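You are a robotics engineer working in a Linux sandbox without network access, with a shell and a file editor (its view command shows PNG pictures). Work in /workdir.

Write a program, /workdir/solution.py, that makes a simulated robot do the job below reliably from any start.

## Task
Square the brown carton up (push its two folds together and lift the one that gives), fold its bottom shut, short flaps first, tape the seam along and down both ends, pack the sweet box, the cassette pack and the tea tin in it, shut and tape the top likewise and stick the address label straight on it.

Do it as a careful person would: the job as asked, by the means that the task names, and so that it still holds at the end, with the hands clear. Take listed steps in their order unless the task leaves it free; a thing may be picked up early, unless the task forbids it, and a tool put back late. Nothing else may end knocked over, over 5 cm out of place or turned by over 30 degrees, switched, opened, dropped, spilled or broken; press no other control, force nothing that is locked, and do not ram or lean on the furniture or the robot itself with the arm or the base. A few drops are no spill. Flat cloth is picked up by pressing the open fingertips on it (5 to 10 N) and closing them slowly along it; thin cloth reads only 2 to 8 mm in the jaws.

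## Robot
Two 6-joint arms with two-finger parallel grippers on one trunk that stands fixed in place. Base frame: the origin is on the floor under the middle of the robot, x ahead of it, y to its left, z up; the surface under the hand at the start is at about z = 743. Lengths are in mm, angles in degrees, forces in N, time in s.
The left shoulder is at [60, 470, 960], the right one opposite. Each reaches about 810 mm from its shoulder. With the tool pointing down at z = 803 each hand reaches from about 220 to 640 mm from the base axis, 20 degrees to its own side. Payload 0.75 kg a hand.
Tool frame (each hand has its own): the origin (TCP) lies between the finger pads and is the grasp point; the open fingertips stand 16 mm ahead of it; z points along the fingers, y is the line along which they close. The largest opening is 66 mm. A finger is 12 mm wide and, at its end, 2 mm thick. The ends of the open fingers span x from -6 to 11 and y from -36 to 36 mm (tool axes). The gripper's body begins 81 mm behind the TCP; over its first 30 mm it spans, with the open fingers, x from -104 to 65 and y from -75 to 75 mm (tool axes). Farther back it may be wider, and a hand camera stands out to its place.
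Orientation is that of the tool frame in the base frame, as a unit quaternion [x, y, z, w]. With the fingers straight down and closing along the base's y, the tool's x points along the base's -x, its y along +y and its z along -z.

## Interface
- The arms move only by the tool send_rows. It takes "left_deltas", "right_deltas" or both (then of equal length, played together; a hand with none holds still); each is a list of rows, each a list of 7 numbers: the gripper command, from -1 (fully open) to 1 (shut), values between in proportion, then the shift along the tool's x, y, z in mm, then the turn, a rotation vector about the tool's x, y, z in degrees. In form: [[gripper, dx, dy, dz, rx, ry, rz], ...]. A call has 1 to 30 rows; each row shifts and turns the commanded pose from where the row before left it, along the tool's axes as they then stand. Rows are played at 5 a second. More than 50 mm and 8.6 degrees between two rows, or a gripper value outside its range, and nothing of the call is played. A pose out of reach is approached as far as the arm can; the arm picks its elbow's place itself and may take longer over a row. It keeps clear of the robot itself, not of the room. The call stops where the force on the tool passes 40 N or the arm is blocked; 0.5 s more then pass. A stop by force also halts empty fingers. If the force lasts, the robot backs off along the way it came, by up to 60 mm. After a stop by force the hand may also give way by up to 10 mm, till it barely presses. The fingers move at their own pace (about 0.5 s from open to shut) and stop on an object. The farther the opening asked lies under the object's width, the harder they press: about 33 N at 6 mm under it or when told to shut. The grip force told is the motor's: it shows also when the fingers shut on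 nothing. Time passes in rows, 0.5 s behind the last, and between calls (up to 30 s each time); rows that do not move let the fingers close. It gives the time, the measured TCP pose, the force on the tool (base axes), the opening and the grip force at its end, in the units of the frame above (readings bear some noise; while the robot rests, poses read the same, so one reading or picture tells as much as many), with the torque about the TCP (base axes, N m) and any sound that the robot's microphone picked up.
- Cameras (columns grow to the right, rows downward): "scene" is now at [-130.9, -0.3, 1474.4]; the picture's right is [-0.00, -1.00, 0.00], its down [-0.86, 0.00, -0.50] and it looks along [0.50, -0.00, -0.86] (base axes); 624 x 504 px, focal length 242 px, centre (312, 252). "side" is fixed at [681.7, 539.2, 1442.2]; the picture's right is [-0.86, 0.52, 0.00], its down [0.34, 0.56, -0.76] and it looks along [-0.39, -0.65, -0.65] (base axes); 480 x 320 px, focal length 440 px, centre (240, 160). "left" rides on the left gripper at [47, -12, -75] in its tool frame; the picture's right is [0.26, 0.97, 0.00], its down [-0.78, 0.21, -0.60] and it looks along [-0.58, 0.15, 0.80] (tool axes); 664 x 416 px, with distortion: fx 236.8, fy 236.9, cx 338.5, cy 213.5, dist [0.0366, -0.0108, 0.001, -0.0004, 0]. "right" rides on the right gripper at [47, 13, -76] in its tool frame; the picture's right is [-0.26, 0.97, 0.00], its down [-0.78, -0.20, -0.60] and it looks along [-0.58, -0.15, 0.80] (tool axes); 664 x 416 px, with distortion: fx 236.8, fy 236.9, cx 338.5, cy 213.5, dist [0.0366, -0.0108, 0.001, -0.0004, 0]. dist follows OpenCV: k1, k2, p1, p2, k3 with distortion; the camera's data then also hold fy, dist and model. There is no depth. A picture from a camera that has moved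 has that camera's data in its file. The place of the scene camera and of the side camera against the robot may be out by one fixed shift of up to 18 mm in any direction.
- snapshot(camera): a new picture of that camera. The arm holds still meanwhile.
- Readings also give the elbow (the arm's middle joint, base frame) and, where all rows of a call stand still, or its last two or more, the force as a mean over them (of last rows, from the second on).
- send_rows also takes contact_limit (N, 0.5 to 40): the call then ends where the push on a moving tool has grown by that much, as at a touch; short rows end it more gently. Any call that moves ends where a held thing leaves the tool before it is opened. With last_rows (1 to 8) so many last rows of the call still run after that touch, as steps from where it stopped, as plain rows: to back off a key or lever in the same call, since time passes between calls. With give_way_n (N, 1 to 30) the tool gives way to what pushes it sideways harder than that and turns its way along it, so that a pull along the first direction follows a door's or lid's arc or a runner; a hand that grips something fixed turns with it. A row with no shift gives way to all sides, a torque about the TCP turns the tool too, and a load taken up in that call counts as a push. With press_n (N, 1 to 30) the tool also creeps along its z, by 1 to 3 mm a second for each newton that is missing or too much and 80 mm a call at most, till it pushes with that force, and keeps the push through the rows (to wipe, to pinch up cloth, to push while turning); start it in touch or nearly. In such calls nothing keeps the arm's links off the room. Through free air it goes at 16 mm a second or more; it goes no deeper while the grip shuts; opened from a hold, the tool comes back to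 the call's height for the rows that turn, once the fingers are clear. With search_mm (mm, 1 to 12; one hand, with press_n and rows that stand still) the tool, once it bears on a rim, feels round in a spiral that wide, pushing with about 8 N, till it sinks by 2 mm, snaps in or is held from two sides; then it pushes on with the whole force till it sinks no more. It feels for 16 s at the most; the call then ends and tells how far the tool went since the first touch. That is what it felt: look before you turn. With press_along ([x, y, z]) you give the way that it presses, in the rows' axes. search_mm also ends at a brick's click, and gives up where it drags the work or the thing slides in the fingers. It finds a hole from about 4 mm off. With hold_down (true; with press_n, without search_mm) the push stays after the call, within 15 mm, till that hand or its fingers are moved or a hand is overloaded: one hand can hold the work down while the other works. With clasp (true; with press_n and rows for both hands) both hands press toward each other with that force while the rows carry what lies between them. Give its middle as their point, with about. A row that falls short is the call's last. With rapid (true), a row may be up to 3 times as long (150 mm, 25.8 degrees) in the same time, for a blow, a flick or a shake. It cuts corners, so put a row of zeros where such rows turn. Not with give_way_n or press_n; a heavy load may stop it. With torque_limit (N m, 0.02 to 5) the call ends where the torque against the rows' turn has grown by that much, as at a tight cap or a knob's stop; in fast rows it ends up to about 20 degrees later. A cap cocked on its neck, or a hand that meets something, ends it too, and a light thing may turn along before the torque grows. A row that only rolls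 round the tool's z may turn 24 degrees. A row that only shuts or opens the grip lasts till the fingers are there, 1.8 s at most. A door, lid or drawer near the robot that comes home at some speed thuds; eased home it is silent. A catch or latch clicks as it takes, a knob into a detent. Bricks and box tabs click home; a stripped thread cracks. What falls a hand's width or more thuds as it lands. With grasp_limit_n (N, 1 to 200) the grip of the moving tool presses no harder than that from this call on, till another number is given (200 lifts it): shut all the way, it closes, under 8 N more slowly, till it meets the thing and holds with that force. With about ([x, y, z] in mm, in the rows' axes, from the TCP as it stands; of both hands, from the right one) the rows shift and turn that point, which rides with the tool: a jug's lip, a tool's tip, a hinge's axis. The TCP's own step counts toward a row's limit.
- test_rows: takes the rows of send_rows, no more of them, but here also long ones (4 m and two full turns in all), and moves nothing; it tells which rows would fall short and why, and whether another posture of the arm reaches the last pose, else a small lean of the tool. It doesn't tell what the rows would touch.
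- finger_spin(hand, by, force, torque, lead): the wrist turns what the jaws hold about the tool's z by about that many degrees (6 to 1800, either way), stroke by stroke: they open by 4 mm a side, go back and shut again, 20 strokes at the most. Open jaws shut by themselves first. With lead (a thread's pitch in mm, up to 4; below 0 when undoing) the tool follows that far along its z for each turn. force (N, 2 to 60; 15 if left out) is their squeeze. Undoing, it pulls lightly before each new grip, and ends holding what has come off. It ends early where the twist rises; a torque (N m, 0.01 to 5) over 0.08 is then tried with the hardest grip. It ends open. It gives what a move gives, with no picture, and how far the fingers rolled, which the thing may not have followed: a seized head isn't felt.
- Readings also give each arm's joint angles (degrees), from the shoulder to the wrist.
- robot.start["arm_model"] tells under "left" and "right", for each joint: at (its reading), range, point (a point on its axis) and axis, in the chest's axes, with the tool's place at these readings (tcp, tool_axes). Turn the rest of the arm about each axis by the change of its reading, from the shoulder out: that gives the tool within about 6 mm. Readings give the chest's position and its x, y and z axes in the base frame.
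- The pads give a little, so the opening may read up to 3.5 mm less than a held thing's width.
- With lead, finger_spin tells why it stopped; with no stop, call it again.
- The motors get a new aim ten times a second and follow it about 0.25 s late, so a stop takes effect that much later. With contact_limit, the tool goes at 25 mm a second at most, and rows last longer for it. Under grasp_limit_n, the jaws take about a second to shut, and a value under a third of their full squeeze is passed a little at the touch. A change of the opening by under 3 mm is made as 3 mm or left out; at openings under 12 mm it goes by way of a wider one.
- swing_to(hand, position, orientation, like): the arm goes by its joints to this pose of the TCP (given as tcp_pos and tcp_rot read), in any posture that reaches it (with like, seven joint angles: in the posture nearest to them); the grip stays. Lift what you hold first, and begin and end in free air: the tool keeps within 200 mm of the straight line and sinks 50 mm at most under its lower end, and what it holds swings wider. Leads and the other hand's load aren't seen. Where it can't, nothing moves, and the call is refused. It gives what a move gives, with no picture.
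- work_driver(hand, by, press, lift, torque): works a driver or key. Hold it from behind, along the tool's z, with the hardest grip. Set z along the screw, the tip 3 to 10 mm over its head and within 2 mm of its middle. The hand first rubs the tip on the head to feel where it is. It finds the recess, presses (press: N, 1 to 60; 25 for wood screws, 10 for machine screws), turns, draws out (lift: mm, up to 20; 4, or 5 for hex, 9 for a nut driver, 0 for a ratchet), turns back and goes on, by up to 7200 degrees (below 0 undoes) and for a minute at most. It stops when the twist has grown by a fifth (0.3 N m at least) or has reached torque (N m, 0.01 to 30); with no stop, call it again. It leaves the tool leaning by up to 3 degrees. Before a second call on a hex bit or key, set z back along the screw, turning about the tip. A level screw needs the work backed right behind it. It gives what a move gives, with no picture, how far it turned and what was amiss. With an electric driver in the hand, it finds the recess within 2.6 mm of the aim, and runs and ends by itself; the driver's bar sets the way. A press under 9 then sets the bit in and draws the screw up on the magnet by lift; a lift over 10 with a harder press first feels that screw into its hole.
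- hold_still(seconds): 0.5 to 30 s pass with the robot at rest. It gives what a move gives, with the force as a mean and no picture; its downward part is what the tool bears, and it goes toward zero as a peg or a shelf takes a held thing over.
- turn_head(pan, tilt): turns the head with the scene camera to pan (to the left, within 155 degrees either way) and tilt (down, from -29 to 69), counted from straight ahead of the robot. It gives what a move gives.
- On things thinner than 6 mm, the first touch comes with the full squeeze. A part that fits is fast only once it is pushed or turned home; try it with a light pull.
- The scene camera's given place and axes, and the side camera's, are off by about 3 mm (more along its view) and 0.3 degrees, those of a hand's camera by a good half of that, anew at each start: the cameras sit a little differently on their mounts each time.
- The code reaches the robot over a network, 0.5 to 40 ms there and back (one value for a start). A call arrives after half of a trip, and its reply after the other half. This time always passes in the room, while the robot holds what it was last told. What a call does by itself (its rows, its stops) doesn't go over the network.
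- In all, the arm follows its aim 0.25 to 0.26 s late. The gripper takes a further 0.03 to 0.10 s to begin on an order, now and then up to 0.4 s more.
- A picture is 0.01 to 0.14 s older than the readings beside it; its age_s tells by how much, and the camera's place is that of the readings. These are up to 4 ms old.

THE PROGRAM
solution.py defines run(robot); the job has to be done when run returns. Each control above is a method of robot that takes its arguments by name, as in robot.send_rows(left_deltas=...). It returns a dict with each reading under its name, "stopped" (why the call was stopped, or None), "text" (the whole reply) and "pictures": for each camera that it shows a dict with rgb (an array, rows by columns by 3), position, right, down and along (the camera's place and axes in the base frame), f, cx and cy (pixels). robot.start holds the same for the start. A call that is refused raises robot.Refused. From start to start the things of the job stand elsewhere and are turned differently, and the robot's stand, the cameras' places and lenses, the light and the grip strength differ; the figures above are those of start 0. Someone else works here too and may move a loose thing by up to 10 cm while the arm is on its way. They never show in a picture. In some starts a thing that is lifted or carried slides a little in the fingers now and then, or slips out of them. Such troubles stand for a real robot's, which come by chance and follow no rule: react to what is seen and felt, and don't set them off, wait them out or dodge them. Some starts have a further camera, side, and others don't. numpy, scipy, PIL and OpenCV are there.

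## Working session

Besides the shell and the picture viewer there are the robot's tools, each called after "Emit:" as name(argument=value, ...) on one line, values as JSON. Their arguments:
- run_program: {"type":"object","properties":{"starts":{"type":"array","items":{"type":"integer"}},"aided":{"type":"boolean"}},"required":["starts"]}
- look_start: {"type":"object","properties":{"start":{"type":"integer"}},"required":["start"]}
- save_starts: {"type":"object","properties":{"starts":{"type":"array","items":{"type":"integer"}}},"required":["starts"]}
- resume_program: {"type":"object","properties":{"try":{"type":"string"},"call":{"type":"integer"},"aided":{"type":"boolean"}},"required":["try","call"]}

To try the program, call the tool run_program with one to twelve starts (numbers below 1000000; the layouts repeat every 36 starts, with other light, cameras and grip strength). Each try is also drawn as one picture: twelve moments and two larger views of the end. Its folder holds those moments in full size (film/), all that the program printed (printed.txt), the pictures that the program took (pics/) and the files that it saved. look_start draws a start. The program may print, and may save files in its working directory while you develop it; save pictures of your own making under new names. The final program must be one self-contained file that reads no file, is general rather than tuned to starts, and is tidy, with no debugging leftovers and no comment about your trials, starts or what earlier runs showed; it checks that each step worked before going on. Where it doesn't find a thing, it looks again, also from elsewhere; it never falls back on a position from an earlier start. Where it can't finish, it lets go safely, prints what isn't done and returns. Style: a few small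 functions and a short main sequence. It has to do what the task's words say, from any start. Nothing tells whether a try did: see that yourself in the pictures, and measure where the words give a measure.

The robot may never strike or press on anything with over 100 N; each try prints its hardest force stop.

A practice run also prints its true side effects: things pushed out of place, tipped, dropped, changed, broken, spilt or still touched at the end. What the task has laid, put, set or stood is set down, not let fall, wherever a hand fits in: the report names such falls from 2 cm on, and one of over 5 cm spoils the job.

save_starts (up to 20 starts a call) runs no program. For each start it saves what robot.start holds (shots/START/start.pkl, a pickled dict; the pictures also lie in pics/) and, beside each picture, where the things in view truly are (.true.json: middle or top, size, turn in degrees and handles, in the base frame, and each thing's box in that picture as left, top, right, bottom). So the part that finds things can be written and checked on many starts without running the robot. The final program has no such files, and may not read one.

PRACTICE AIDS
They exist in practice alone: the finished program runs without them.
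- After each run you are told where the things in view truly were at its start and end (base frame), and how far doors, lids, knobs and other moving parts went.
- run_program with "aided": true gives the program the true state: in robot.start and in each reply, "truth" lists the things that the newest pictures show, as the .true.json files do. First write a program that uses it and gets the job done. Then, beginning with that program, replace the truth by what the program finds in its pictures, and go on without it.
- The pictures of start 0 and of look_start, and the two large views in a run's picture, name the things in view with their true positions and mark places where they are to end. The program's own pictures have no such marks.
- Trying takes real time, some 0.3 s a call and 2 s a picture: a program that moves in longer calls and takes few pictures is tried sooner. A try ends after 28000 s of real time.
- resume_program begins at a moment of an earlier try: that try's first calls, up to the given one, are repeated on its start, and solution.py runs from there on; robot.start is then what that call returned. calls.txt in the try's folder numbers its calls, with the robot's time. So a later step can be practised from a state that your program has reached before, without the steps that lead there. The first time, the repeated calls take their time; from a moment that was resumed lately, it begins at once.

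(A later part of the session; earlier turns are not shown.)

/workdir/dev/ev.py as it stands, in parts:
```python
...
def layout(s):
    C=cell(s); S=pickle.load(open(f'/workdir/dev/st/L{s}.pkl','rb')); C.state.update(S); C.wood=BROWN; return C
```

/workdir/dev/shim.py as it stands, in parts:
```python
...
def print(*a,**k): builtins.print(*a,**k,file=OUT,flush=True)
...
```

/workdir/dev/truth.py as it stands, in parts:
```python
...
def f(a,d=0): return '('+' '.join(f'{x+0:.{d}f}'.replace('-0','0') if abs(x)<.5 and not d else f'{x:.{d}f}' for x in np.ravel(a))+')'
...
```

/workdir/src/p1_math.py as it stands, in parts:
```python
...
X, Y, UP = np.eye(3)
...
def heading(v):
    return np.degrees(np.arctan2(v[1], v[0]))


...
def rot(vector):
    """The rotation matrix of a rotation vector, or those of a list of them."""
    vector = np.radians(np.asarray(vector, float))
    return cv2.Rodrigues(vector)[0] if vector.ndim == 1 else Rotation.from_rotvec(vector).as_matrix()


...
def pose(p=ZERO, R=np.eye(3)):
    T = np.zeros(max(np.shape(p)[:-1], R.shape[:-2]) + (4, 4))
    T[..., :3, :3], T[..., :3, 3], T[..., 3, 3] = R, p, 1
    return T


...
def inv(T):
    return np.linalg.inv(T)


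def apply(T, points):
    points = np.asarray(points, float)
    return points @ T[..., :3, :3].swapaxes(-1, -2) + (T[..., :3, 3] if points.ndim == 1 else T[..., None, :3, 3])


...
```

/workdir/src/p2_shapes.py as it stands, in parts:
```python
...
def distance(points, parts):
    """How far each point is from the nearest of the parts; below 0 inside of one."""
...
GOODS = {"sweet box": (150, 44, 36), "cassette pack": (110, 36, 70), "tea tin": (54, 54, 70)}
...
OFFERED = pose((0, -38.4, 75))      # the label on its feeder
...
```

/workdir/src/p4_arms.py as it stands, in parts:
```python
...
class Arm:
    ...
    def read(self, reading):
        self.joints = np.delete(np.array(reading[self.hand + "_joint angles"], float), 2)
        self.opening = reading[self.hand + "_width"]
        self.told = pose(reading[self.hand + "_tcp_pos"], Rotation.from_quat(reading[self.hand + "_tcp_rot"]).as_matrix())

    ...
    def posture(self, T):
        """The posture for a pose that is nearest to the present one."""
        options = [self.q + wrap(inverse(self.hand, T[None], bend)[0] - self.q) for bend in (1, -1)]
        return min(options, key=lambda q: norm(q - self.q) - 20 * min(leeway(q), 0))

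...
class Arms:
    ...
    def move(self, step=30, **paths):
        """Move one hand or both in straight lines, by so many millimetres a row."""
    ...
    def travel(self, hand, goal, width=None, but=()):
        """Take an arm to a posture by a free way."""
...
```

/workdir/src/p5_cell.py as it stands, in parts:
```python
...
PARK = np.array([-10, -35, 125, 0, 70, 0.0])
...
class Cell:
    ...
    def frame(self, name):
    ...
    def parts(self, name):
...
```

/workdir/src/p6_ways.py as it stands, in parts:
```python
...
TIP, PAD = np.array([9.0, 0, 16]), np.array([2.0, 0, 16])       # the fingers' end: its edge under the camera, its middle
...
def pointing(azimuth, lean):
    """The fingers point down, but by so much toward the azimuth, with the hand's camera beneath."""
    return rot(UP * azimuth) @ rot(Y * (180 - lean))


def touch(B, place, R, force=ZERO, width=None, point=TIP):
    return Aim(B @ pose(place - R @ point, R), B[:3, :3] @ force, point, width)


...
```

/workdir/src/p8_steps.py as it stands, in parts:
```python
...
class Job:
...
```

```bash
cd /workdir && cat src/p8_steps.py src/p9_main.py
```

```text
# ---------------------------------------------------------------- the steps of the job


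def moved(paths, shift):
    return {hand: {leg: [aim._replace(T=shift @ aim.T) for aim in aims] for leg, aims in path.items()} for hand, path in paths.items()}


def both(paths, hands=SIDE):
    """The same kind of path for either hand."""
    return {hand: lambda T, hand=hand: paths(T, hand) for hand in hands}


class Job:
    def __init__(self, robot):
        self.cell = Cell(robot)
        self.arms, self.state = self.cell.arms, self.cell.state

    def reach(self, hand, paths, but, above=0, alone=False):
        """Choose a path and take the hand to its start, or so high above it. If it works alone, the other one makes way."""
        rating, postures, path = self.arms.choose(hand, paths, self.cell.obstacles("table", *but), self.arms[hand].load)
        if rating < -6:
            raise Failed(f"the {hand} hand does not get at the {but[0]}")
        if alone and self.arms.room(hand, postures, [])[0].min() < MARGIN:
            self.park(OTHER[hand])
        self.arms.travel(hand, shifted(hand, postures[0], UP * above), next(iter(path.values()))[0].width)
        return path

    def approach(self, name, above=0, **ways):
        """Take the hands to a thing and look at it from there. Each way gives a hand's paths for a pose of the thing."""
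        for _ in range(3):
            before, paths = self.cell.frame(name), {}
            for hand, way in ways.items():
                paths[hand] = self.reach(hand, way(before), [name], above, not (paths or self.arms[OTHER[hand]].force.any()))
            self.cell.locate(name, *ways)
            if steps(before, self.cell.frame(name), 12, 5) == 1:
                return moved(paths, self.cell.frame(name) @ inv(before))
        raise Failed(f"the {name} is not where it was seen")

    def expect(self, name, place, length=15, angle=6):
        """Check that a thing has come to lie where it was taken."""
        self.state[name] = np.array((*place, 0)[:4], float)
        self.cell.locate(name, *SIDE)
        return steps(self.cell.spot(place), self.cell.spot(self.state[name]), length, angle) == 1

    def rise(self, hand, height=80, step=20):
        self.arms.swing(hand, [shifted(hand, self.arms[hand].q, UP * height * share) for share in (0.4, 1)], step)

    def sink(self, hand, T):
        posture = self.arms[hand].posture(T)
        self.arms.swing(hand, [shifted(hand, posture, UP * height) for height in (65, 30, 0)], 12)

    def park(self, *hands):
        for hand in hands:
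            self.arms.travel(hand, PARK)

    def feel(self, hand):
        """Look how a hand holds its load."""
        self.cell.locate_held(hand)
        return self.arms[hand].load.grip

    def pick(self, hand, name, grip):
        """Lift a thing. The tape gun is held loosely at first, so that its handle comes to lean on the gripper."""
        path = self.approach(name, 70, **{hand: lambda T: pick_paths(name, T, grip)})[hand]
        self.sink(hand, path["at"][0].T)
        self.arms.grip(hand, GOODS[name][1] - 15 if name in GOODS else 0, 12)
        self.arms[hand].load = load_of(name, grip if name in GOODS else GUN_HELD)
        self.rise(hand, 100, 15)
        if name not in GOODS:
            self.arms.grip(hand, 0)

    def put(self, hand, place):
        """Set down what a hand holds."""
        arm = self.arms[hand]
        name, grip = arm.load[:2]

        def resting(grip):
            return self.cell.spot(place) @ (pose(grip[:3, 3], GUN_GRIP[:3, :3]) if name == "tape gun" else grip)

        self.reach(hand, [{"at": [Aim(resting(grip))]}], [name], 65)
        self.sink(hand, raised(resting(self.feel(hand)), -1))
        arm.load, self.state[name], self.cell.toppled[name] = NO_LOAD, np.array((*place, 0)[:4], float), False
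        self.arms.grip(hand, jaws_for(name))
        self.rise(hand)
        self.cell.locate(name, hand)

    def shelving(self, name, spot):
        """The best way to take one of the goods to a spot on the plate: its rating, the hand, the grip and the place."""
        cell, arms = self.cell, self.arms

        def rated(lean, hand, azimuth):
            grip, parts = goods_grip(name, azimuth, lean), cell.obstacles("table", name)
            places = [(*spot, turned, PLATE_TOP - self.state["table"][3]) for turned in (0, 180, 30, -30, 150, 210)]
            aims = [Aim(raised(cell.spot(place), 12) @ grip, width=66) for place in places]
            putting, place = best_of((arms.rate(hand, {"at": [aim]}, parts, load_of(name, grip))[0], place) for aim, place in zip(aims, places))
            return min(putting, arms.choose(hand, pick_paths(name, cell.frame(name), grip), parts)[0]), name, hand, grip, place

        leans = (55, 62) if cell.toppled.get(name) else (0, 20, -20, 35, -35)
        return best_of(itertools.starmap(rated, itertools.product(leans, SIDE, (0, 180))), 6)

    def shelve(self):
        """Move one of the goods to a free spot on the plate: of those that are not there yet, the one that is easiest to get at."""
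        places = {name: self.state[name][:2] for name in GOODS if name in self.state}
        waiting = [name for name, place in places.items() if norm(SHELF - place).min() > 30 or self.cell.toppled.get(name)]

        def free_spot(name):
            return max(SHELF, key=lambda spot: min([70, *[norm(places[other] - spot) for other in places if other != name]]))

        if waiting:
            _, name, hand, grip, place = max((self.shelving(name, free_spot(name)) for name in waiting), key=first)
            self.park(OTHER[hand])
            self.pick(hand, name, grip)
            self.put(hand, place)

    def shove_gun(self, place):
        if steps(self.cell.frame("tape gun"), self.cell.spot(place), 18, 9) > 1:
            paths = self.approach("tape gun", right=lambda G: shove_paths(G, self.cell.spot(place)))
            self.arms.follow(paths, touch=10)
            self.arms.grip("right", 0)
            self.arms.follow(paths, carry=12)
            self.arms.grip("right", 56)
            self.arms.follow(paths, leave=15)
            if not self.expect("tape gun", place, 18, 9):
                raise Failed("the tape gun is not in place")

    def drag(self, place):
        """Draw the flat carton to where it can be squared, and turn it there."""
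        goal = self.cell.spot(place)
        for _ in range(4):
            if steps(self.floor(), goal, 14, 5) == 1:
                return
            halfway = unturned(self.floor(), goal)
            hands, end = (["right"], halfway) if steps(self.floor(), halfway, 30, 1) > 1 else (SIDE, goal)
            beyond = end @ turn(UP * 3 * np.sign(round(rotvec(inv(self.floor()) @ end)[2])))
            paths = self.approach("carton", **both(lambda _, hand: drag_paths(self.floor(), beyond, hand, end is halfway), hands))
            self.arms.follow(paths, near=12, touch=3, carry=8, leave=15)
            self.expect("carton", (*end[:2, 3], heading(end[:3, 0])))

    def floor(self):
        return self.cell.spot(self.state["carton"])

    def square(self):
        arms, state = self.arms, self.state

        def span():
            return norm(np.subtract(*[apply(arms[hand].tool, paths[hand]["pop"][0].point) for hand in SIDE]))

        for grasp in ((14, 11), (14, 13), (17, 9), (20, 11)):
            paths = self.approach("carton", **both(lambda _, hand: square_paths(self.floor(), hand, *grasp, state["square"][0])))
            arms.follow(paths, near=10, touch=6)
            flat = span()
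            arms.follow(paths, pop=8, start=10)
            if span() < flat - 9 or state["square"][0] > 15:
                break
            arms.move(10, **{hand: (path["near"] + path["touch"] + path["start"])[::-1] for hand, path in paths.items()})
        else:
            raise Failed("neither fold gives")
        state["square"][0] = 89
        arms.follow(paths, lift=12, press=4, leave=20, over=10)
        arms.wait(8)
        arms.follow(paths, back=10)
        self.cell.locate("carton", *SIDE)
        if abs(state["square"][0] - 90) > 12:
            raise Failed("the carton does not stay square")

    def roll(self, angle, place):
        """Stand the carton up by a quarter turn, or turn it over."""
        paths = self.approach("carton", **both(lambda B, hand: roll_paths(B, self.cell.spot(place), angle, hand)))
        self.arms.follow(paths, touch=12, carry=22, leave=12)
        self.cell.lying, self.cell.flipped, self.cell.taped, self.state["flaps"] = False, angle == -180, False, np.zeros(4)
        self.expect("carton", place)

    def slide(self, place):
        goal = self.cell.spot(place)
        for slack in (1, 1, 1.5):
            if steps(self.floor(), goal, 12 * slack, 5 * slack) > 1:
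                paths = self.approach("carton", **both(lambda B, hand: slide_paths([B, goal @ inv(self.floor()) @ B], hand)))
                self.arms.follow(paths, touch=12, carry=20, leave=12)
                self.expect("carton", place)
        if steps(self.floor(), goal, 35, 12) > 1:
            raise Failed("the carton does not follow the hands")

    def check_flaps(self, flaps, angles, share):
        before = self.state["flaps"].copy()
        self.state["flaps"][flaps] = angles
        self.cell.locate("carton", *SIDE)
        self.cell.track_flaps(self.cell.views, before)
        if (self.state["flaps"][flaps] / angles).min() < share:
            raise Failed("the flaps do not stay folded")

    def fold(self, ways):
        """Both hands fold some flaps and hold them for the card to set."""
        paths = self.approach("carton", **both(lambda B, hand: ways(B, hand, self.state["flaps"])))
        self.arms.follow(paths, fold=10)
        self.arms.wait(3)
        return paths

    def bend(self, ways, flaps, angles):
        """Fold some flaps so that they come to rest at about these angles."""
        self.arms.follow(self.fold(ways), leave=15)
        self.check_flaps(flaps, angles, 0.6)

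    def shut(self):
        """Fold the long flaps. The left hand takes both of them over and stays on the seam."""
        if not self.cell.taped:
            self.arms.move(15, left=self.fold(fold_paths)["left"]["leave"])
            self.state["flaps"][LONG] = 88, 45
        self.arms.follow(self.approach("carton", left=lambda B: [hold_path(B)]), hold=10)
        self.rise("right")
        self.check_flaps(LONG, 88, 0.85)

    def bring(self, name, grip, path):
        """The right hand fetches a thing to the start of its path on the carton. Gives that path for the thing as it is held."""
        self.pick("right", name, grip)
        self.approach("carton", right=lambda B: [path(B, self.arms["right"].load.grip)])
        return path(self.cell.frame("carton"), self.feel("right"))

    def tape(self, rest):
        """Shut the long flaps, run the gun up one end, along the seam and down the other end, and lay it down."""
        cell = self.cell
        self.shut()
        paths = {"right": self.attempt(["right"], self.bring, "tape gun", GUN_GRIP, tape_path), "left": hold_path(cell.frame("carton"))}
        self.arms.follow(paths, press=10, near=10, up=5, aside=12, along=7, down=4, cut=8)
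        self.attempt(["right"], self.lay_down, rest)
        self.rise("left")
        cell.taped, self.state["square"][0] = True, 90
        self.approach("carton", **both(look_paths))
        gaps = cell.tape_gaps()
        if (gaps < END).sum() > 85:
            cell.taped, self.state["flaps"][LONG] = False, 50
        if len(gaps):
            raise Failed("the tape has gaps")

    def lay_down(self, place):
        if not self.arms["right"].load.name:
            self.pick("right", "tape gun", GUN_GRIP)
        self.put("right", place)

    def pack(self, name):
        arms, cell = self.arms, self.cell
        if not self.packed(name):
            self.shelve()
            self.park("left")
            B, parts = cell.frame("carton"), cell.obstacles("table", "carton")
            _, grip = best_of((arms.rate("right", pack_path(B, name, grip), parts)[0], grip) for grip in packing_grips(name))
            paths = {"right": self.bring(name, grip, lambda B, grip: pack_path(B, name, grip))}
            arms.follow(paths, lower=12)
            T, arms["right"].load = cell.frame(name), NO_LOAD
            self.state[name] = np.array([*T[:2, 3], heading(T[:3, 0]), 8])
            arms.grip("right", GOODS[name][1] + 8)
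            arms.follow(paths, leave=20)
            cell.locate(name, "right")
        if not self.packed(name):
            raise Lost(name)
        del self.state[name]

    def packed(self, name):
        return (np.abs(apply(inv(self.cell.frame("carton")), self.cell.frame(name)[:3, 3]))[:2] < HINGE).all()

    def label(self, plan):
        """One hand peels the label and lays it on a long flap; the other one presses it on."""
        arms, cell = self.arms, self.cell
        _, R, (hand, other), L = plan.labelling(cell.frame("carton"))
        paths = self.approach("feeder", **{hand: lambda F: [peel_path(F, R)]})
        arms.follow(paths, near=6, touch=6)
        arms.grip(hand, 0)
        arms.follow(paths, lift=6)
        paths = self.approach("carton", **{hand: lambda B: [lay_path(B @ L, R)]})
        self.state["label"] = cell.place(cell.frame("feeder") @ OFFERED)
        if cell.score(cell.views, "label")[0] > 0.4:
            raise Failed("the label stays on its feeder")
        self.state["label"] = cell.place(cell.frame("carton") @ L)
        arms.follow(paths, lay=7)
        paths[other] = self.reach(other, smooth_paths(cell.frame("label")), ["carton"])
        arms.follow(paths, press=8, leave=6, dab=8)

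    def check_label(self):
        self.approach("carton", **both(look_paths))
        found = self.cell.track(self.cell.views, "label") > 0.25
        if not (found and self.packed("label") and abs(wrap(self.state["label"][2] - self.state["carton"][2], 90)) < 6):
            raise Failed("the label is not straight on the carton")

    def let_go(self, hands):
        """Get the hands clear and put back what they hold, as far as that goes."""
        def put_back(hand):
            if self.arms[hand].load.name:
                self.put(hand, self.state[self.arms[hand].load.name])

        for action, hand in itertools.product((self.arms.ease, self.rise, put_back, self.park), hands):
            with contextlib.suppress(Failed):
                action(hand)

    def attempt(self, hands, step, *arguments):
        """Try a step a few times. After a failure these hands get clear, and what is lost is looked for."""
        for tries_left in (3, 2, 1, 0):
            try:
                return step(*arguments)
            except Failed as failure:
                self.let_go(hands)
                if not tries_left:
                    raise
                if isinstance(failure, Lost):
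                    self.cell.recover(failure.name, "right")
# ---------------------------------------------------------------- the job


def sequence(job):
    """The steps in their order: what each is for, and how it is done."""
    yield "finding the things", job.cell.survey
    plan = Plan(job.cell)
    for _ in range(len(GOODS) + 1):
        yield "making room", job.shelve
    yield "making room", job.shove_gun, plan.gun
    yield "making room", job.drag, plan.square
    yield "squaring the carton", job.square
    yield "standing it up", job.roll, -90, plan.square
    yield "shutting its bottom", job.bend, tuck_paths, SHORT, 90
    yield "shutting its bottom", job.slide, plan.tape
    yield "taping its bottom", job.tape, plan.gun
    yield "turning it over", job.slide, plan.square
    yield "turning it over", job.roll, -180, plan.square
    yield "packing it", job.slide, plan.tape
    yield "packing it", job.bend, flare_paths, LONG, -60
    for name in GOODS:
        yield f"packing the {name}", job.pack, name
    yield "shutting its top", job.bend, shut_paths, [*SHORT, FAR], (88, 88, 40)
    yield "taping its top", job.tape, plan.gun
    yield "putting the tape gun back", job.shove_gun, plan.home
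    yield "labelling it", job.slide, plan.label_place()
    yield "labelling it", job.label, plan
    yield "labelling it", job.check_label
    yield "taking the hands away", job.park, *SIDE


def run(robot):
    job = Job(robot)
    for purpose, *step in sequence(job):
        try:
            job.attempt(SIDE, *step)
        except Failed as failure:
            print(f"Not done: {purpose}, and all that follows it ({failure}).")
            return
```

```bash
cd /workdir; cat mk; cat outs; ls dev; cat /tmp/x.py
```

```text
#!/usr/bin/env python3
# mk [TRUTH=2 VERB=1 STOP=99 DOG=3600 CK=runs/x/ck5.pkl X=extra.py]
import sys,glob,base64,pickle,subprocess
o=dict(TRUTH=0,VERB=0,STOP=99,DOG=4000,CK='',MARK='',FILM='',MAXF=3,EVERY=1,X=''); o.update(a.split('=') for a in sys.argv[1:])
R=lambda f:open(f if f[0]=='/' else '/workdir/'+f).read()
src='\n\n'.join(open(f).read() for f in sorted(glob.glob('/workdir/src/p*.py')))
src+='\n'+R('dev/dog.py').replace('900',str(o['DOG']))+R('dev/shim.py')+R('dev/truth.py')+R('dev/harness.py')
src+=f"\nTRUTH,VERB,STOP={o['TRUTH']},{o['VERB']},{o['STOP']}\nMARK,FILM,MAXF=[{o['MARK']}],[{o['FILM']}],{o['MAXF']}\nEVERY={o['EVERY']}\nCK=None\n"
if o['CK']:
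    b=open(o['CK'],'rb').read(); src+=f"CK=pickle.loads(base64.b64decode({base64.b64encode(b)}))\n"; print('resume at call',pickle.loads(b)['n'])
if o['X']: src+=R(o['X'])
open('/workdir/solution.py','w').write(src); compile(src,'s','exec'); subprocess.run('date')
#!/bin/bash
cd /workdir; N=${1:-$(ls -dt runs/* | head -1 | xargs basename | cut -c1-3)}
for d in $(ls -dv runs/${N}_*); do echo "== $(basename $d)"; cat $d/out.txt | cut -c1-${W:-400}; done; date
ba.py
bot1.py
box1.py
cal1.py
cal2.py
cal3.py
dims.pkl
dog.py
dry.py
dry2.py
e_1.py
e_2.py
e_3.py
e_4.py
e_cal.py
e_label_ok.py
e_pack_ok.py
e_short_ok.py
e_sq.py
e_sq_ok.py
e_sqvar.py
e_survey.py
e_tape1.py
e_tape_ok.py
e_thr.py
e_top.py
ed.py
ends.py
ev.py
gun1.py
harness.py
idx.py
jl.py
kin.py
lay.py
lg.py
lib0.py
mont.py
ob.py
obm.py
off.py
ol.py
plan_test.py
rect.py
shim.py
st
stiff.py
survey_test.py
sv.py
t_cell.py
t_fr.py
t_held.py
t_loc.py
t_pass.py
t_show.py
t_state.py
t_sur.py
top.py
truth.py
views.py
vis.py
x_down.py

def _run(R):
    global J
    J=Job(R); A=J.arms; t=R.T['label feeder']; F=pose(np.array(t['centre'])-UP*37,rot(UP*t['yaw'])); print(t)
    A.travel('right',PARK); A.travel('left',PARK)
    aims=[touch(F,(x,5,z),pointing(150,38),width=66,point=PAD) for x,z in((90,150),(90,30),(60,30),(25,30),(45,30),(45,150))]
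    A.travel('right',A['right'].posture(aims[0].T))
    for a in aims[1:]:
        A.move(6,right=[a]); R.snapshot(camera='scene'); print(R.last['right_wrist_force'],f((A['right'].tool-A['right'].aim)[:3,3]),*[(R.T[n]['centre'],R.T[n]['yaw']) for n in('label feeder','address label')])
```

```bash
cd /workdir && cat dev/harness.py dev/ev.py; cat /tmp/t7.py /tmp/t12.py
```

```text
import base64,copy
STAMP=[0]; LOG=[]; VIEWS=[]
def fresh(n0): return {k:t for k,t in R.T.items() if t['n']>n0}
def cstate(C): return dict(state=copy.deepcopy(C.state),**{k:copy.deepcopy(v) for k,v in C.__dict__.items() if k not in('state','arms','robot','views')})
_snap=Cell.snap
def snap(C,c):
    v=_snap(C,c); VIEWS.append((c,dict(v.picture,rgb=cv2.imencode('.jpg',v.rgb,[1,96,cv2.IMWRITE_JPEG_SAMPLING_FACTOR,0x111111])[1]),v.joints,v.widths)); return v
Cell.snap=snap
def loads(C): return {h:(C.arms[h].load.name,C.arms[h].load.grip) for h in SIDE}
def keep(**k): LOG.append(0); pickle.dump(dict(k,views=VIEWS[:],step=STAMP[0],call=R.n,loads=loads(J.cell)),open(f'obs{len(LOG):03d}.pkl','wb')); VIEWS.clear()
_loc,_held,_sur=Cell.locate,Cell.locate_held,Cell.survey
def survey(C):
    _sur(C); keep(kind='survey',T=R.T,after=cstate(C))
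    E={n:[(C.state[k]-v)[:3] for k,v in true_state(C,R.T,n).items() if k==n] for n in THINGS}
    print(' dz',f(C.state['table'][3]-R.T['sweet box']['foot_top_z'][0],1),*[n[:4]+f(e) for n,e in E.items() if np.abs(e).max(initial=0)>3.5])
def locate(C,n,*h,**k):
    n0=R.n; VIEWS.clear(); before=cstate(C); trouble=None; out=None
    try: out=_loc(C,n,*h,**k)
    except Failed as e: trouble=e
    T=fresh(n0); ts=true_state(C,T,n) if T else {}; keep(kind='locate',name=n,kw=k,before=before,after=cstate(C),T=T,true=ts)
    E={k:C.state[k]-v for k,v in ts.items()}; bad=any(abs(e[:2 if n=='tea tin' else 4]).max()>(20 if k=='flaps' else 12) for k,e in E.items() if not(k=='flaps' and C.taped)); mv=norm(C.state[n][:2]-before['state'][n][:2])
    if mv>25: print(f'[o{len(LOG)} {n[:4]} moved {mv:.0f}]',end=' ')
    if VERB or bad or trouble: print(f'  o{len(LOG)}',n[:5],*[f(v[:3] if k==n else v) for k,v in ts.items()],*(['err',*map(f,E.values())] if bad and TRUTH<2 else []),trouble or '')
    if TRUTH>1 or TRUTH and (bad or trouble): C.state.update(ts)
    elif trouble: raise trouble
    return out
def held(C,h):
    n,g=C.arms[h].load[:2]; n0=R.n; VIEWS.clear(); before=cstate(C); _held(C,h); G=C.arms[h].load.grip; T=fresh(n0); t=true_grip(C,T,h,n,G); keep(kind='held',name=n,hand=h,grip=g,got=G,before=before,T=T,true=t)
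    p=ROLLER if n=='tape gun' else UP*20; e=apply(inv(G),p)-apply(inv(t),p); d=apply(inv(G),p)-apply(inv(g),p)
    if norm(e)>9 or norm(d)>12: print(f'  o{len(LOG)} held',n[:5],'slid',f(d),'err',f(e),end=' ')
Cell.locate,Cell.locate_held,Cell.survey=locate,held,survey
_rec=Cell.recover
def recover(C,n,h):
    n0=R.n; VIEWS.clear(); before=cstate(C)
    try: _rec(C,n,h)
    finally: T=fresh(n0); t=T.get(TN.get(n,n),{}); keep(kind='seek',name=n,before=before,T=T,true={}); print(f'  o{len(LOG)} sought',n[:5],f(C.state[n]),C.toppled.get(n),*[t.get(k,'') for k in('centre','yaw','tilt')])
Cell.recover=recover
_tg=Cell.tape_gaps
def tg(C):
    g=_tg(C)
    if len(g): print('[gaps',len(g),f(g[[0,-1]]-END),end='] ')
    return g
Cell.tape_gaps=tg
_tf=Cell.track_flaps
def tf(C,V,b):
    a=C.state['flaps'].copy(); _tf(C,V,b)
    if np.abs(a-C.state['flaps']).max()>15: print('[flaps',f(a),f(C.state['flaps']),end='] ')
Cell.track_flaps=tf
def mark(J,*tag):
    x=[R.T.get('left wall',{}).get('now')]; a=J.arms['right']
    if a.load.name=='tape gun':
        g=true_grip(J.cell,R.T,'right','tape gun',a.load.grip); C=J.cell; B=C.spot(true_state(C,fresh(R.n-1),'carton')['carton'])@inv(J.floor())@C.frame('carton'); x=['rol',f(apply(inv(B)@a.tool@inv(g),ROLLER)-UP*LID),R.T['red tape gun']['tilt'],f(g[:3,3]),a.opening]
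    print(' m',*tag,R.n,*[f(R.last[h+'_wrist_force'])+f((J.arms[h].tool-J.arms[h].aim)[:3,3]) for h in SIDE],*x)
Job.mark=mark
_lg=Job.let_go
def let_go(J,hs):
    import sys; e=sys.exc_info()[1]; print('FAILED',str(e)[:70],*[fr.name for fr in traceback.extract_tb(e.__traceback__)][1:4]); J.cell.snap('scene'); FAILS.append(0)
    if len(FAILS)>MAXF: raise KeyError('too many failures')
    _lg(J,hs)
Job.let_go=let_go; FAILS=[]
_call=Arms.call; JL=[]
def call(A,c,**k):
    r=_call(A,c,**k)
    for h in SIDE:
        a=A[h]
        if h+'_deltas' in k: JL.append((h,R.n,STAMP[0],a.load.weight,norm(a.force),a.sent,a.joints,a.meant,a.way,False))
    return r
Arms.call=call
_le=Arms.learn
def learn(A,*hs):
    for h in hs: a=A[h]; JL.append((h,R.n,STAMP[0],a.load.weight,norm(a.force),a.sent,a.joints,a.meant,a.way,True))
    _le(A,*hs)
Arms.learn=learn
_fo=Arms.follow
def follow(A,paths,**legs):
    for k,v in legs.items():
        if STAMP[0] in FILM:
            P={h:p[k] for h,p in paths.items() if k in p}; n=len([*P.values()][0])
            for i in range(0,n,EVERY):
                A.move(v,**{h:p[i:i+EVERY] for h,p in P.items()}); n0=R.n; R.snapshot(camera='side' if SIDECAM else 'scene'); A['right'].load.name or print(*map(f,true_state(J.cell,fresh(n0),'carton').values()),end=''); mark(J,k,i)
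            if k=='near': A.learn(*P)
            continue
        _fo(A,paths,**{k:v})
        if STAMP[0] in MARK: mark(J,k)
Arms.follow=follow
_Plan=Plan
def Plan(C):
    global PLAN
    if CK: PLAN=_Plan.__new__(_Plan); PLAN.__dict__.update(CK['plan'],cell=C)
    else: PLAN=_Plan(C); print(' plan',*[f'g{a:.0f}{f(g)} s{b:.0f}{f(q)} t{c:.0f}{f(t)}' for a,g,b,q,c,t in PLAN.log[-1:]])
    return PLAN
_seq=sequence
def sequence(job):
    global J
    J=job; C=job.cell
    if CK:
        C.state.update(CK['cell'].pop('state')); C.__dict__.update(CK['cell']); job.__dict__.update(CK['job'])
        for h in SIDE:
            a=job.arms[h]; a.__dict__.update(CK[h]); a.load=Load(*a.load)
    for i,step in enumerate(_seq(job)):
        if CK and i<CK['i']: continue
        if i>=STOP: return
        STAMP[0]=i; print(f'{i}:{step[1].__name__}@{R.n+(CK["n"] if CK else 0)}',end=' ')
        if i: pickle.dump(dict(i=i,n=R.n+(CK['n'] if CK else 0),cell=cstate(C),job={k:v for k,v in job.__dict__.items() if k not in('cell','arms','state')},plan={k:v for k,v in PLAN.__dict__.items() if k!='cell'},**{h:{k:tuple(v) if k=='load' else v for k,v in job.arms[h].__dict__.items() if k!='state'} for h in SIDE}),open(f'ck{i}.pkl','wb'))
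        yield step
_run=globals().get('run')
def run(robot):
    global R,SIDECAM
    try: robot.snapshot(camera='side'); SIDECAM=True
    except Exception: SIDECAM=False
    R=Rec(robot); R.n=int(SIDECAM); t0=time.process_time()
    try:
        if _run: _run(R)
        else:
            for what,step,*a in sequence(Job(R)): step(*a)
    except Failed as e: print('FAILED',e,[fr.name for fr in traceback.extract_tb(e.__traceback__)][1:])
    except Exception as e: print(repr(e),[(x.name,x.lineno) for x in traceback.extract_tb(e.__traceback__)][-4:])
    R.snapshot(camera='scene'); SIDECAM and R.snapshot(camera='side'); R.turn_head(pan=150,tilt=0); R.snapshot(camera='scene')
    pickle.dump(JL,open('joints.pkl','wb')); print('cpu',round(time.process_time()-t0),'t',R.last.get('t'))
exec(open('/workdir/dev/sv.py').read())
import copy
def obs(p):
    if not p.endswith('pkl'): r,n=p.split('/'); p=glob.glob(f'/workdir/runs/{r.replace("_","_start")}/obs{int(n):03d}.pkl')[0]
    o=pickle.load(open(p,'rb')); o['id']=p.split('/')[-2].replace('start','')+'/'+str(int(p[-7:-4]))
    if o['kind']=='survey': return o,None,None
    C=cell(0); b=copy.deepcopy(o['before']); C.state.update(b.pop('state')); C.__dict__.update(b)
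    if 'lower' in b:
        C.flipped=b['lower']>0; C.taped=o['step'] in(11,20,21) or o['step']==12 and not C.flipped
        if C.taped or C.flipped: C.state['square'][0]=90
    if o['kind']=='held': o['loads'][o['hand']]=(o['name'],GUN_HELD if o['name']=='tape gun' else o['grip'])
    for h,(n,g) in o['loads'].items(): C.arms[h].load=load_of(n,g) if n else NO_LOAD
    V=[View(c,dict(p,rgb=cv2.imdecode(p['rgb'],1)),j,w) for c,p,j,w in o['views']]
    for h in SIDE: C.arms[h].joints=V[0].joints[h]; C.arms[h].opening=V[0].widths[h]
    return o,C,V
def allobs(pat,kind,names=None):
    for p in sorted(glob.glob(f'/workdir/runs/{pat}*/obs*.pkl')):
        o=pickle.load(open(p,'rb'))
        if o['kind']==kind and (not names or o['name'] in names) and len(o['true']): yield obs(p)
def errs(C,o): return {k:C.state[k]-v for k,v in o['true'].items()}
def why(C,hand,paths,parts,load=NO_LOAD,top=4):
    out=[]
    for i,path in enumerate(paths):
        k,Q=C.arms.rate(hand,path,parts,load); aims=[a for l in path.values() for a in l]; m,r=arm_balls(hand,Q,max(a.width or 0 for a in aims),load.balls); D=distance(m,parts)-r-5
        L=np.minimum(Q-LOWEST,HIGHEST-Q); c={f'q{L.min(0).argmin()+1}@{L.min(1).argmin()}/{len(Q)}':L.min(),f'ball{D.min(0).argmin()}{f(m.reshape(-1,3)[D.argmin()])}':D.min()/2,'low':(m[...,2]-r)[:,:BODY_BALLS].min()-C.state['table'][3],'swing':(90-abs(np.diff(Q[:,3],prepend=Q[0,3])).max())/5,'q5~0':abs(Q[:,4]).min()-5}
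        out.append((k,f'#{i}:'+' '.join(f'{n}={v:.0f}' for n,v in c.items() if v<6)))
    return ' | '.join(s for k,s in sorted(out,reverse=True)[:top])
def layout(s):
    C=cell(s); S=pickle.load(open(f'/workdir/dev/st/L{s}.pkl','rb')); C.state.update(S); C.wood=BROWN; return C
exec(open('/workdir/dev/sv.py').read())
for s in map(int,sys.argv[1:]):
    C=cell(s); S=pickle.load(open(f'/workdir/dev/st/L{s}.pkl','rb')); C.state.update(S); C.wood=BROWN; P=Plan(C); C.state['tape gun'][:3]=P.gun
    print(s,f(S['feeder'][:3]),'T',f(P.tape),f(list(P.tape_ratings(P.tape))),'S',f(P.square),f(list(P.square_ratings(P.square))),flush=True)
exec(open('/workdir/dev/ev.py').read())
p=sorted(glob.glob('runs/094_start9/obs*'))[-1]; o,C,V=obs(p); C.state.update(o['after']['state'])
print(why(C,'left',fold_paths(C.frame('carton'),'left',C.state['flaps']),C.obstacles('table','carton'),top=6))
for s in(9,21,3,15):
    C=layout(s); C.state['tape gun'][1]-=200; P=Plan.__new__(Plan); P.cell=C; print('L',s)
    for pl in[(330,-130,-90),(330,-180,-90),(355,-180,-82),(330,-205,-82),(330,-205,-70)]:
        F=C.spot(pl); R=list(P.square_ratings(np.array(pl,float))); parts=[SHELVED]+C.obstacles(*ASIDE); print(' ',pl,f(R))
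        for n,k,ps in zip(('tuck','flip','stand','square','drag'),R[2:],(tuck_paths(raised(F,STAND),'left',0),roll_paths(raised(F,STAND),F,-180,'left'),roll_paths(F@pose((20,0,FLANK),rot(X*90)),F,-90,'left'),square_paths(F,'left'),drag_paths(unturned(C.spot(C.state['carton']),F),F,'left'))):
            if k<2 and s in(9,21): print('     ',n,why(C,'left',ps,parts,top=1))
```

```bash
cd /workdir && cat > /tmp/x.py <<'E'

def _run(R):
    global J
    J=Job(R); A=J.arms; F=pose((572,-109,732),rot(UP*-101))
    A.travel('right',PARK); A.travel('left',PARK)
    aims=[touch(F,(x,5,z),pointing(150,38),width=66,point=PAD) for x,z in((90,150),(90,30),(60,30),(25,30),(45,30),(45,150))]
    A.travel('right',A['right'].posture(aims[0].T))
    for a in aims[1:]:
        try: A.move(6,right=[a])
        except Failed as e: print(e)
        R.snapshot(camera='scene'); print(R.last['right_wrist_force'],f((A['right'].tool-A['right'].aim)[:3,3]),*[(R.T[n]['centre'],R.T[n]['yaw']) for n in('label feeder','address label') if n in R.T])
E
./mk X=/tmp/x.py DOG=300
cat > /tmp/t20.py <<'E'
exec(open('/workdir/dev/ev.py').read())
for s in range(36):
    C=layout(s); F=C.frame('feeder'); out=[]
    for n in GOODS:
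        T=inv(F)@C.frame(n); lab=apply(F@OFFERED,[(x,-45,-40) for x in(-30,-15,0,15,30)]); d=distance(lab,C.parts(n)).min()
        if d<60: out.append(f'{n} d={d:.0f} at {f(T[:2,3])} yaw {heading(T[:3,0]):.0f}')
    if out: print(s,f(C.state['feeder'][:3]),*out)
E
OMP_NUM_THREADS=1 timeout 200 python3 /tmp/t20.py
```

```text
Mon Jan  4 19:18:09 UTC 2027
0 (562 -3 -82) sweet box d=32 at (-25 -192) yaw 63
2 (609 204 -77) sweet box d=51 at (61 -208) yaw -99 cassette pack d=29 at (-76 -156) yaw -148 tea tin d=53 at (112 -68) yaw -114
3 (562 -26 -77) cassette pack d=53 at (-101 -169) yaw 70
4 (586 -34 -89) sweet box d=42 at (80 -151) yaw 77
6 (659 77 -94) cassette pack d=44 at (-80 -137) yaw 106 tea tin d=52 at (-2 -160) yaw -8
8 (647 -22 -79) sweet box d=58 at (-58 -184) yaw 17
FileNotFoundError [Errno 2] No such file or directory: '/workdir/dev/st/L10.pkl' [('/tmp/t20.py', 3), ('<string>', 29)]
```

Emit:
run_program(starts=[15], aided=true)

```text
start 15: the program ran to its end; ended at 29 s after 20 calls; force stops 0; side effects: none; picture: runs/100_start15/film.png
truly, at the start (base frame, mm): brown carton middle [369.0, -318.0, 734.0], turned -101.0 degrees; sweet box middle [319.0, -130.0, 750.0], turned 11.0 degrees; brown carton inside top [323.0, -309.0, 811.0], turned -101.0 degrees; cassette pack middle [336.0, 0.0, 767.0], turned -149.0 degrees; tea tin middle [465.0, 123.0, 767.0], turned 87.0 degrees; address label middle [536.0, -101.0, 807.0], turned -101.0 degrees; brown carton back wall middle [341.0, -466.0, 743.0], turned to 178.0 degrees (shut 90.0, open 0.0); brown carton left wall middle [376.0, -284.0, 740.0], turned to 2.0 degrees (shut 90.0, open 0.0); brown carton back top flap middle [431.0, -483.0, 743.0], turned to 0.0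 degrees (shut 90.0, open 0.0); brown carton front top flap middle [459.0, -336.0, 734.0], turned to 0.0 degrees (shut 90.0, open 0.0); brown carton left top flap middle [462.0, -300.0, 740.0], turned to 0.0 degrees (shut 90.0, open 0.0); brown carton back bottom flap middle [251.0, -448.0, 743.0], turned to 0.0 degrees (shut 90.0, open 0.0); brown carton front bottom flap middle [280.0, -301.0, 734.0], turned to 0.0 degrees (shut 90.0, open 0.0); brown carton left bottom flap middle [290.0, -267.0, 740.0], turned to 0.0 degrees (shut 90.0, open 0.0); brown carton leaflet middle [684.0, -475.0, 865.0], turned -101.0 degrees; red tape gun middle [309.0, -705.0, 761.0], turned -1.0 degrees
truly, at the end (base frame, mm): brown carton middle [369.0, -318.0, 734.0], turned -101.0 degrees; sweet box middle [319.0, -130.0, 750.0], turned 11.0 degrees; brown carton inside top [323.0, -309.0, 811.0], turned -101.0 degrees; cassette pack middle [336.0, 0.0, 767.0], turned -149.0 degrees; tea tin middle [465.0, 123.0, 767.0], turned 87.0 degrees; address label middle [550.0, -58.0, 807.0], turned -108.0 degrees; label feeder middle [586.0, -69.0, 770.0], turned -108.0 degrees; brown carton left top flap middle [462.0, -300.0, 740.0], turned to 0.0 degrees (shut 90.0, open 0.0); brown carton front top flap middle [459.0, -336.0, 734.0], turned to 0.0 degrees (shut 90.0, open 0.0); brown carton left wall middle [376.0, -284.0, 740.0], turned to 2.0 degrees (shut 90.0, open 0.0); brown carton left bottom flap middle [290.0, -267.0, 740.0], turned to 0.0 degrees (shut 90.0, open 0.0); brown carton leaflet middle [684.0, -475.0, 865.0], turned -101.0 degrees; brown carton front bottom flap middle [280.0, -301.0, 734.0], turned to 0.0 degrees (shut 90.0, open 0.0); brown carton back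 top flap middle [431.0, -483.0, 743.0], turned to 0.0 degrees (shut 90.0, open 0.0); brown carton back wall middle [341.0, -466.0, 743.0], turned to 178.0 degrees (shut 90.0, open 0.0)
truly, parts that move: brown carton back wall turns from 90 (shut) to 0 (open) degrees: 178 at the start, 178 to 178 on the way, 178 at the end; brown carton left wall turns from 90 (shut) to 0 (open) degrees: 2 at the start, 2 to 2 on the way, 2 at the end; brown carton back top flap turns from 90 (shut) to 0 (open) degrees: 0 at the start, 0 to 0 on the way, 0 at the end; brown carton front top flap turns from 90 (shut) to 0 (open) degrees: 0 at the start, 0 to 0 on the way, 0 at the end; brown carton left top flap turns from 90 (shut) to 0 (open) degrees: 0 at the start, 0 to 0 on the way, 0 at the end; brown carton back bottom flap turns from 90 (shut) to 0 (open) degrees: 0 at the start, 0 to 0 on the way, 0 at the end; brown carton front bottom flap turns from 90 (shut) to 0 (open) degrees: 0 at the start, 0 to 0 on the way, 0 at the end; brown carton left bottom flap turns from 90 (shut) to 0 (open) degrees: 0 at the start, 0 to 0 on the way, 0 at the end
```

```bash
cd /workdir && ./outs
```

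```text
== 100_start15
[-3.9, -1.6, 2.8] (0 3 1) ([574.0, -108.0, 770.0], -101.0) ([536.0, -101.0, 807.0], -101.0)
[-7.6, -13.0, 2.8] (6 -17 -6) ([576.0, -101.0, 770.0], -102.0) ([539.0, -93.0, 807.0], -102.0)
[-10.3, -17.5, 2.6] (7 -24 -11) ([584.0, -75.0, 770.0], -107.0) ([548.0, -64.0, 807.0], -107.0)
[4.8, 2.8, -4.1] (-2 1 -7) ([586.0, -69.0, 770.0], -108.0) ([550.0, -58.0, 807.0], -108.0)
[0.4, 0.2, -3.5] (1 0 -4) ([586.0, -69.0, 770.0], -108.0) ([550.0, -58.0, 807.0], -108.0)
cpu 0 t 28.6
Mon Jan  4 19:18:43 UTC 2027
```

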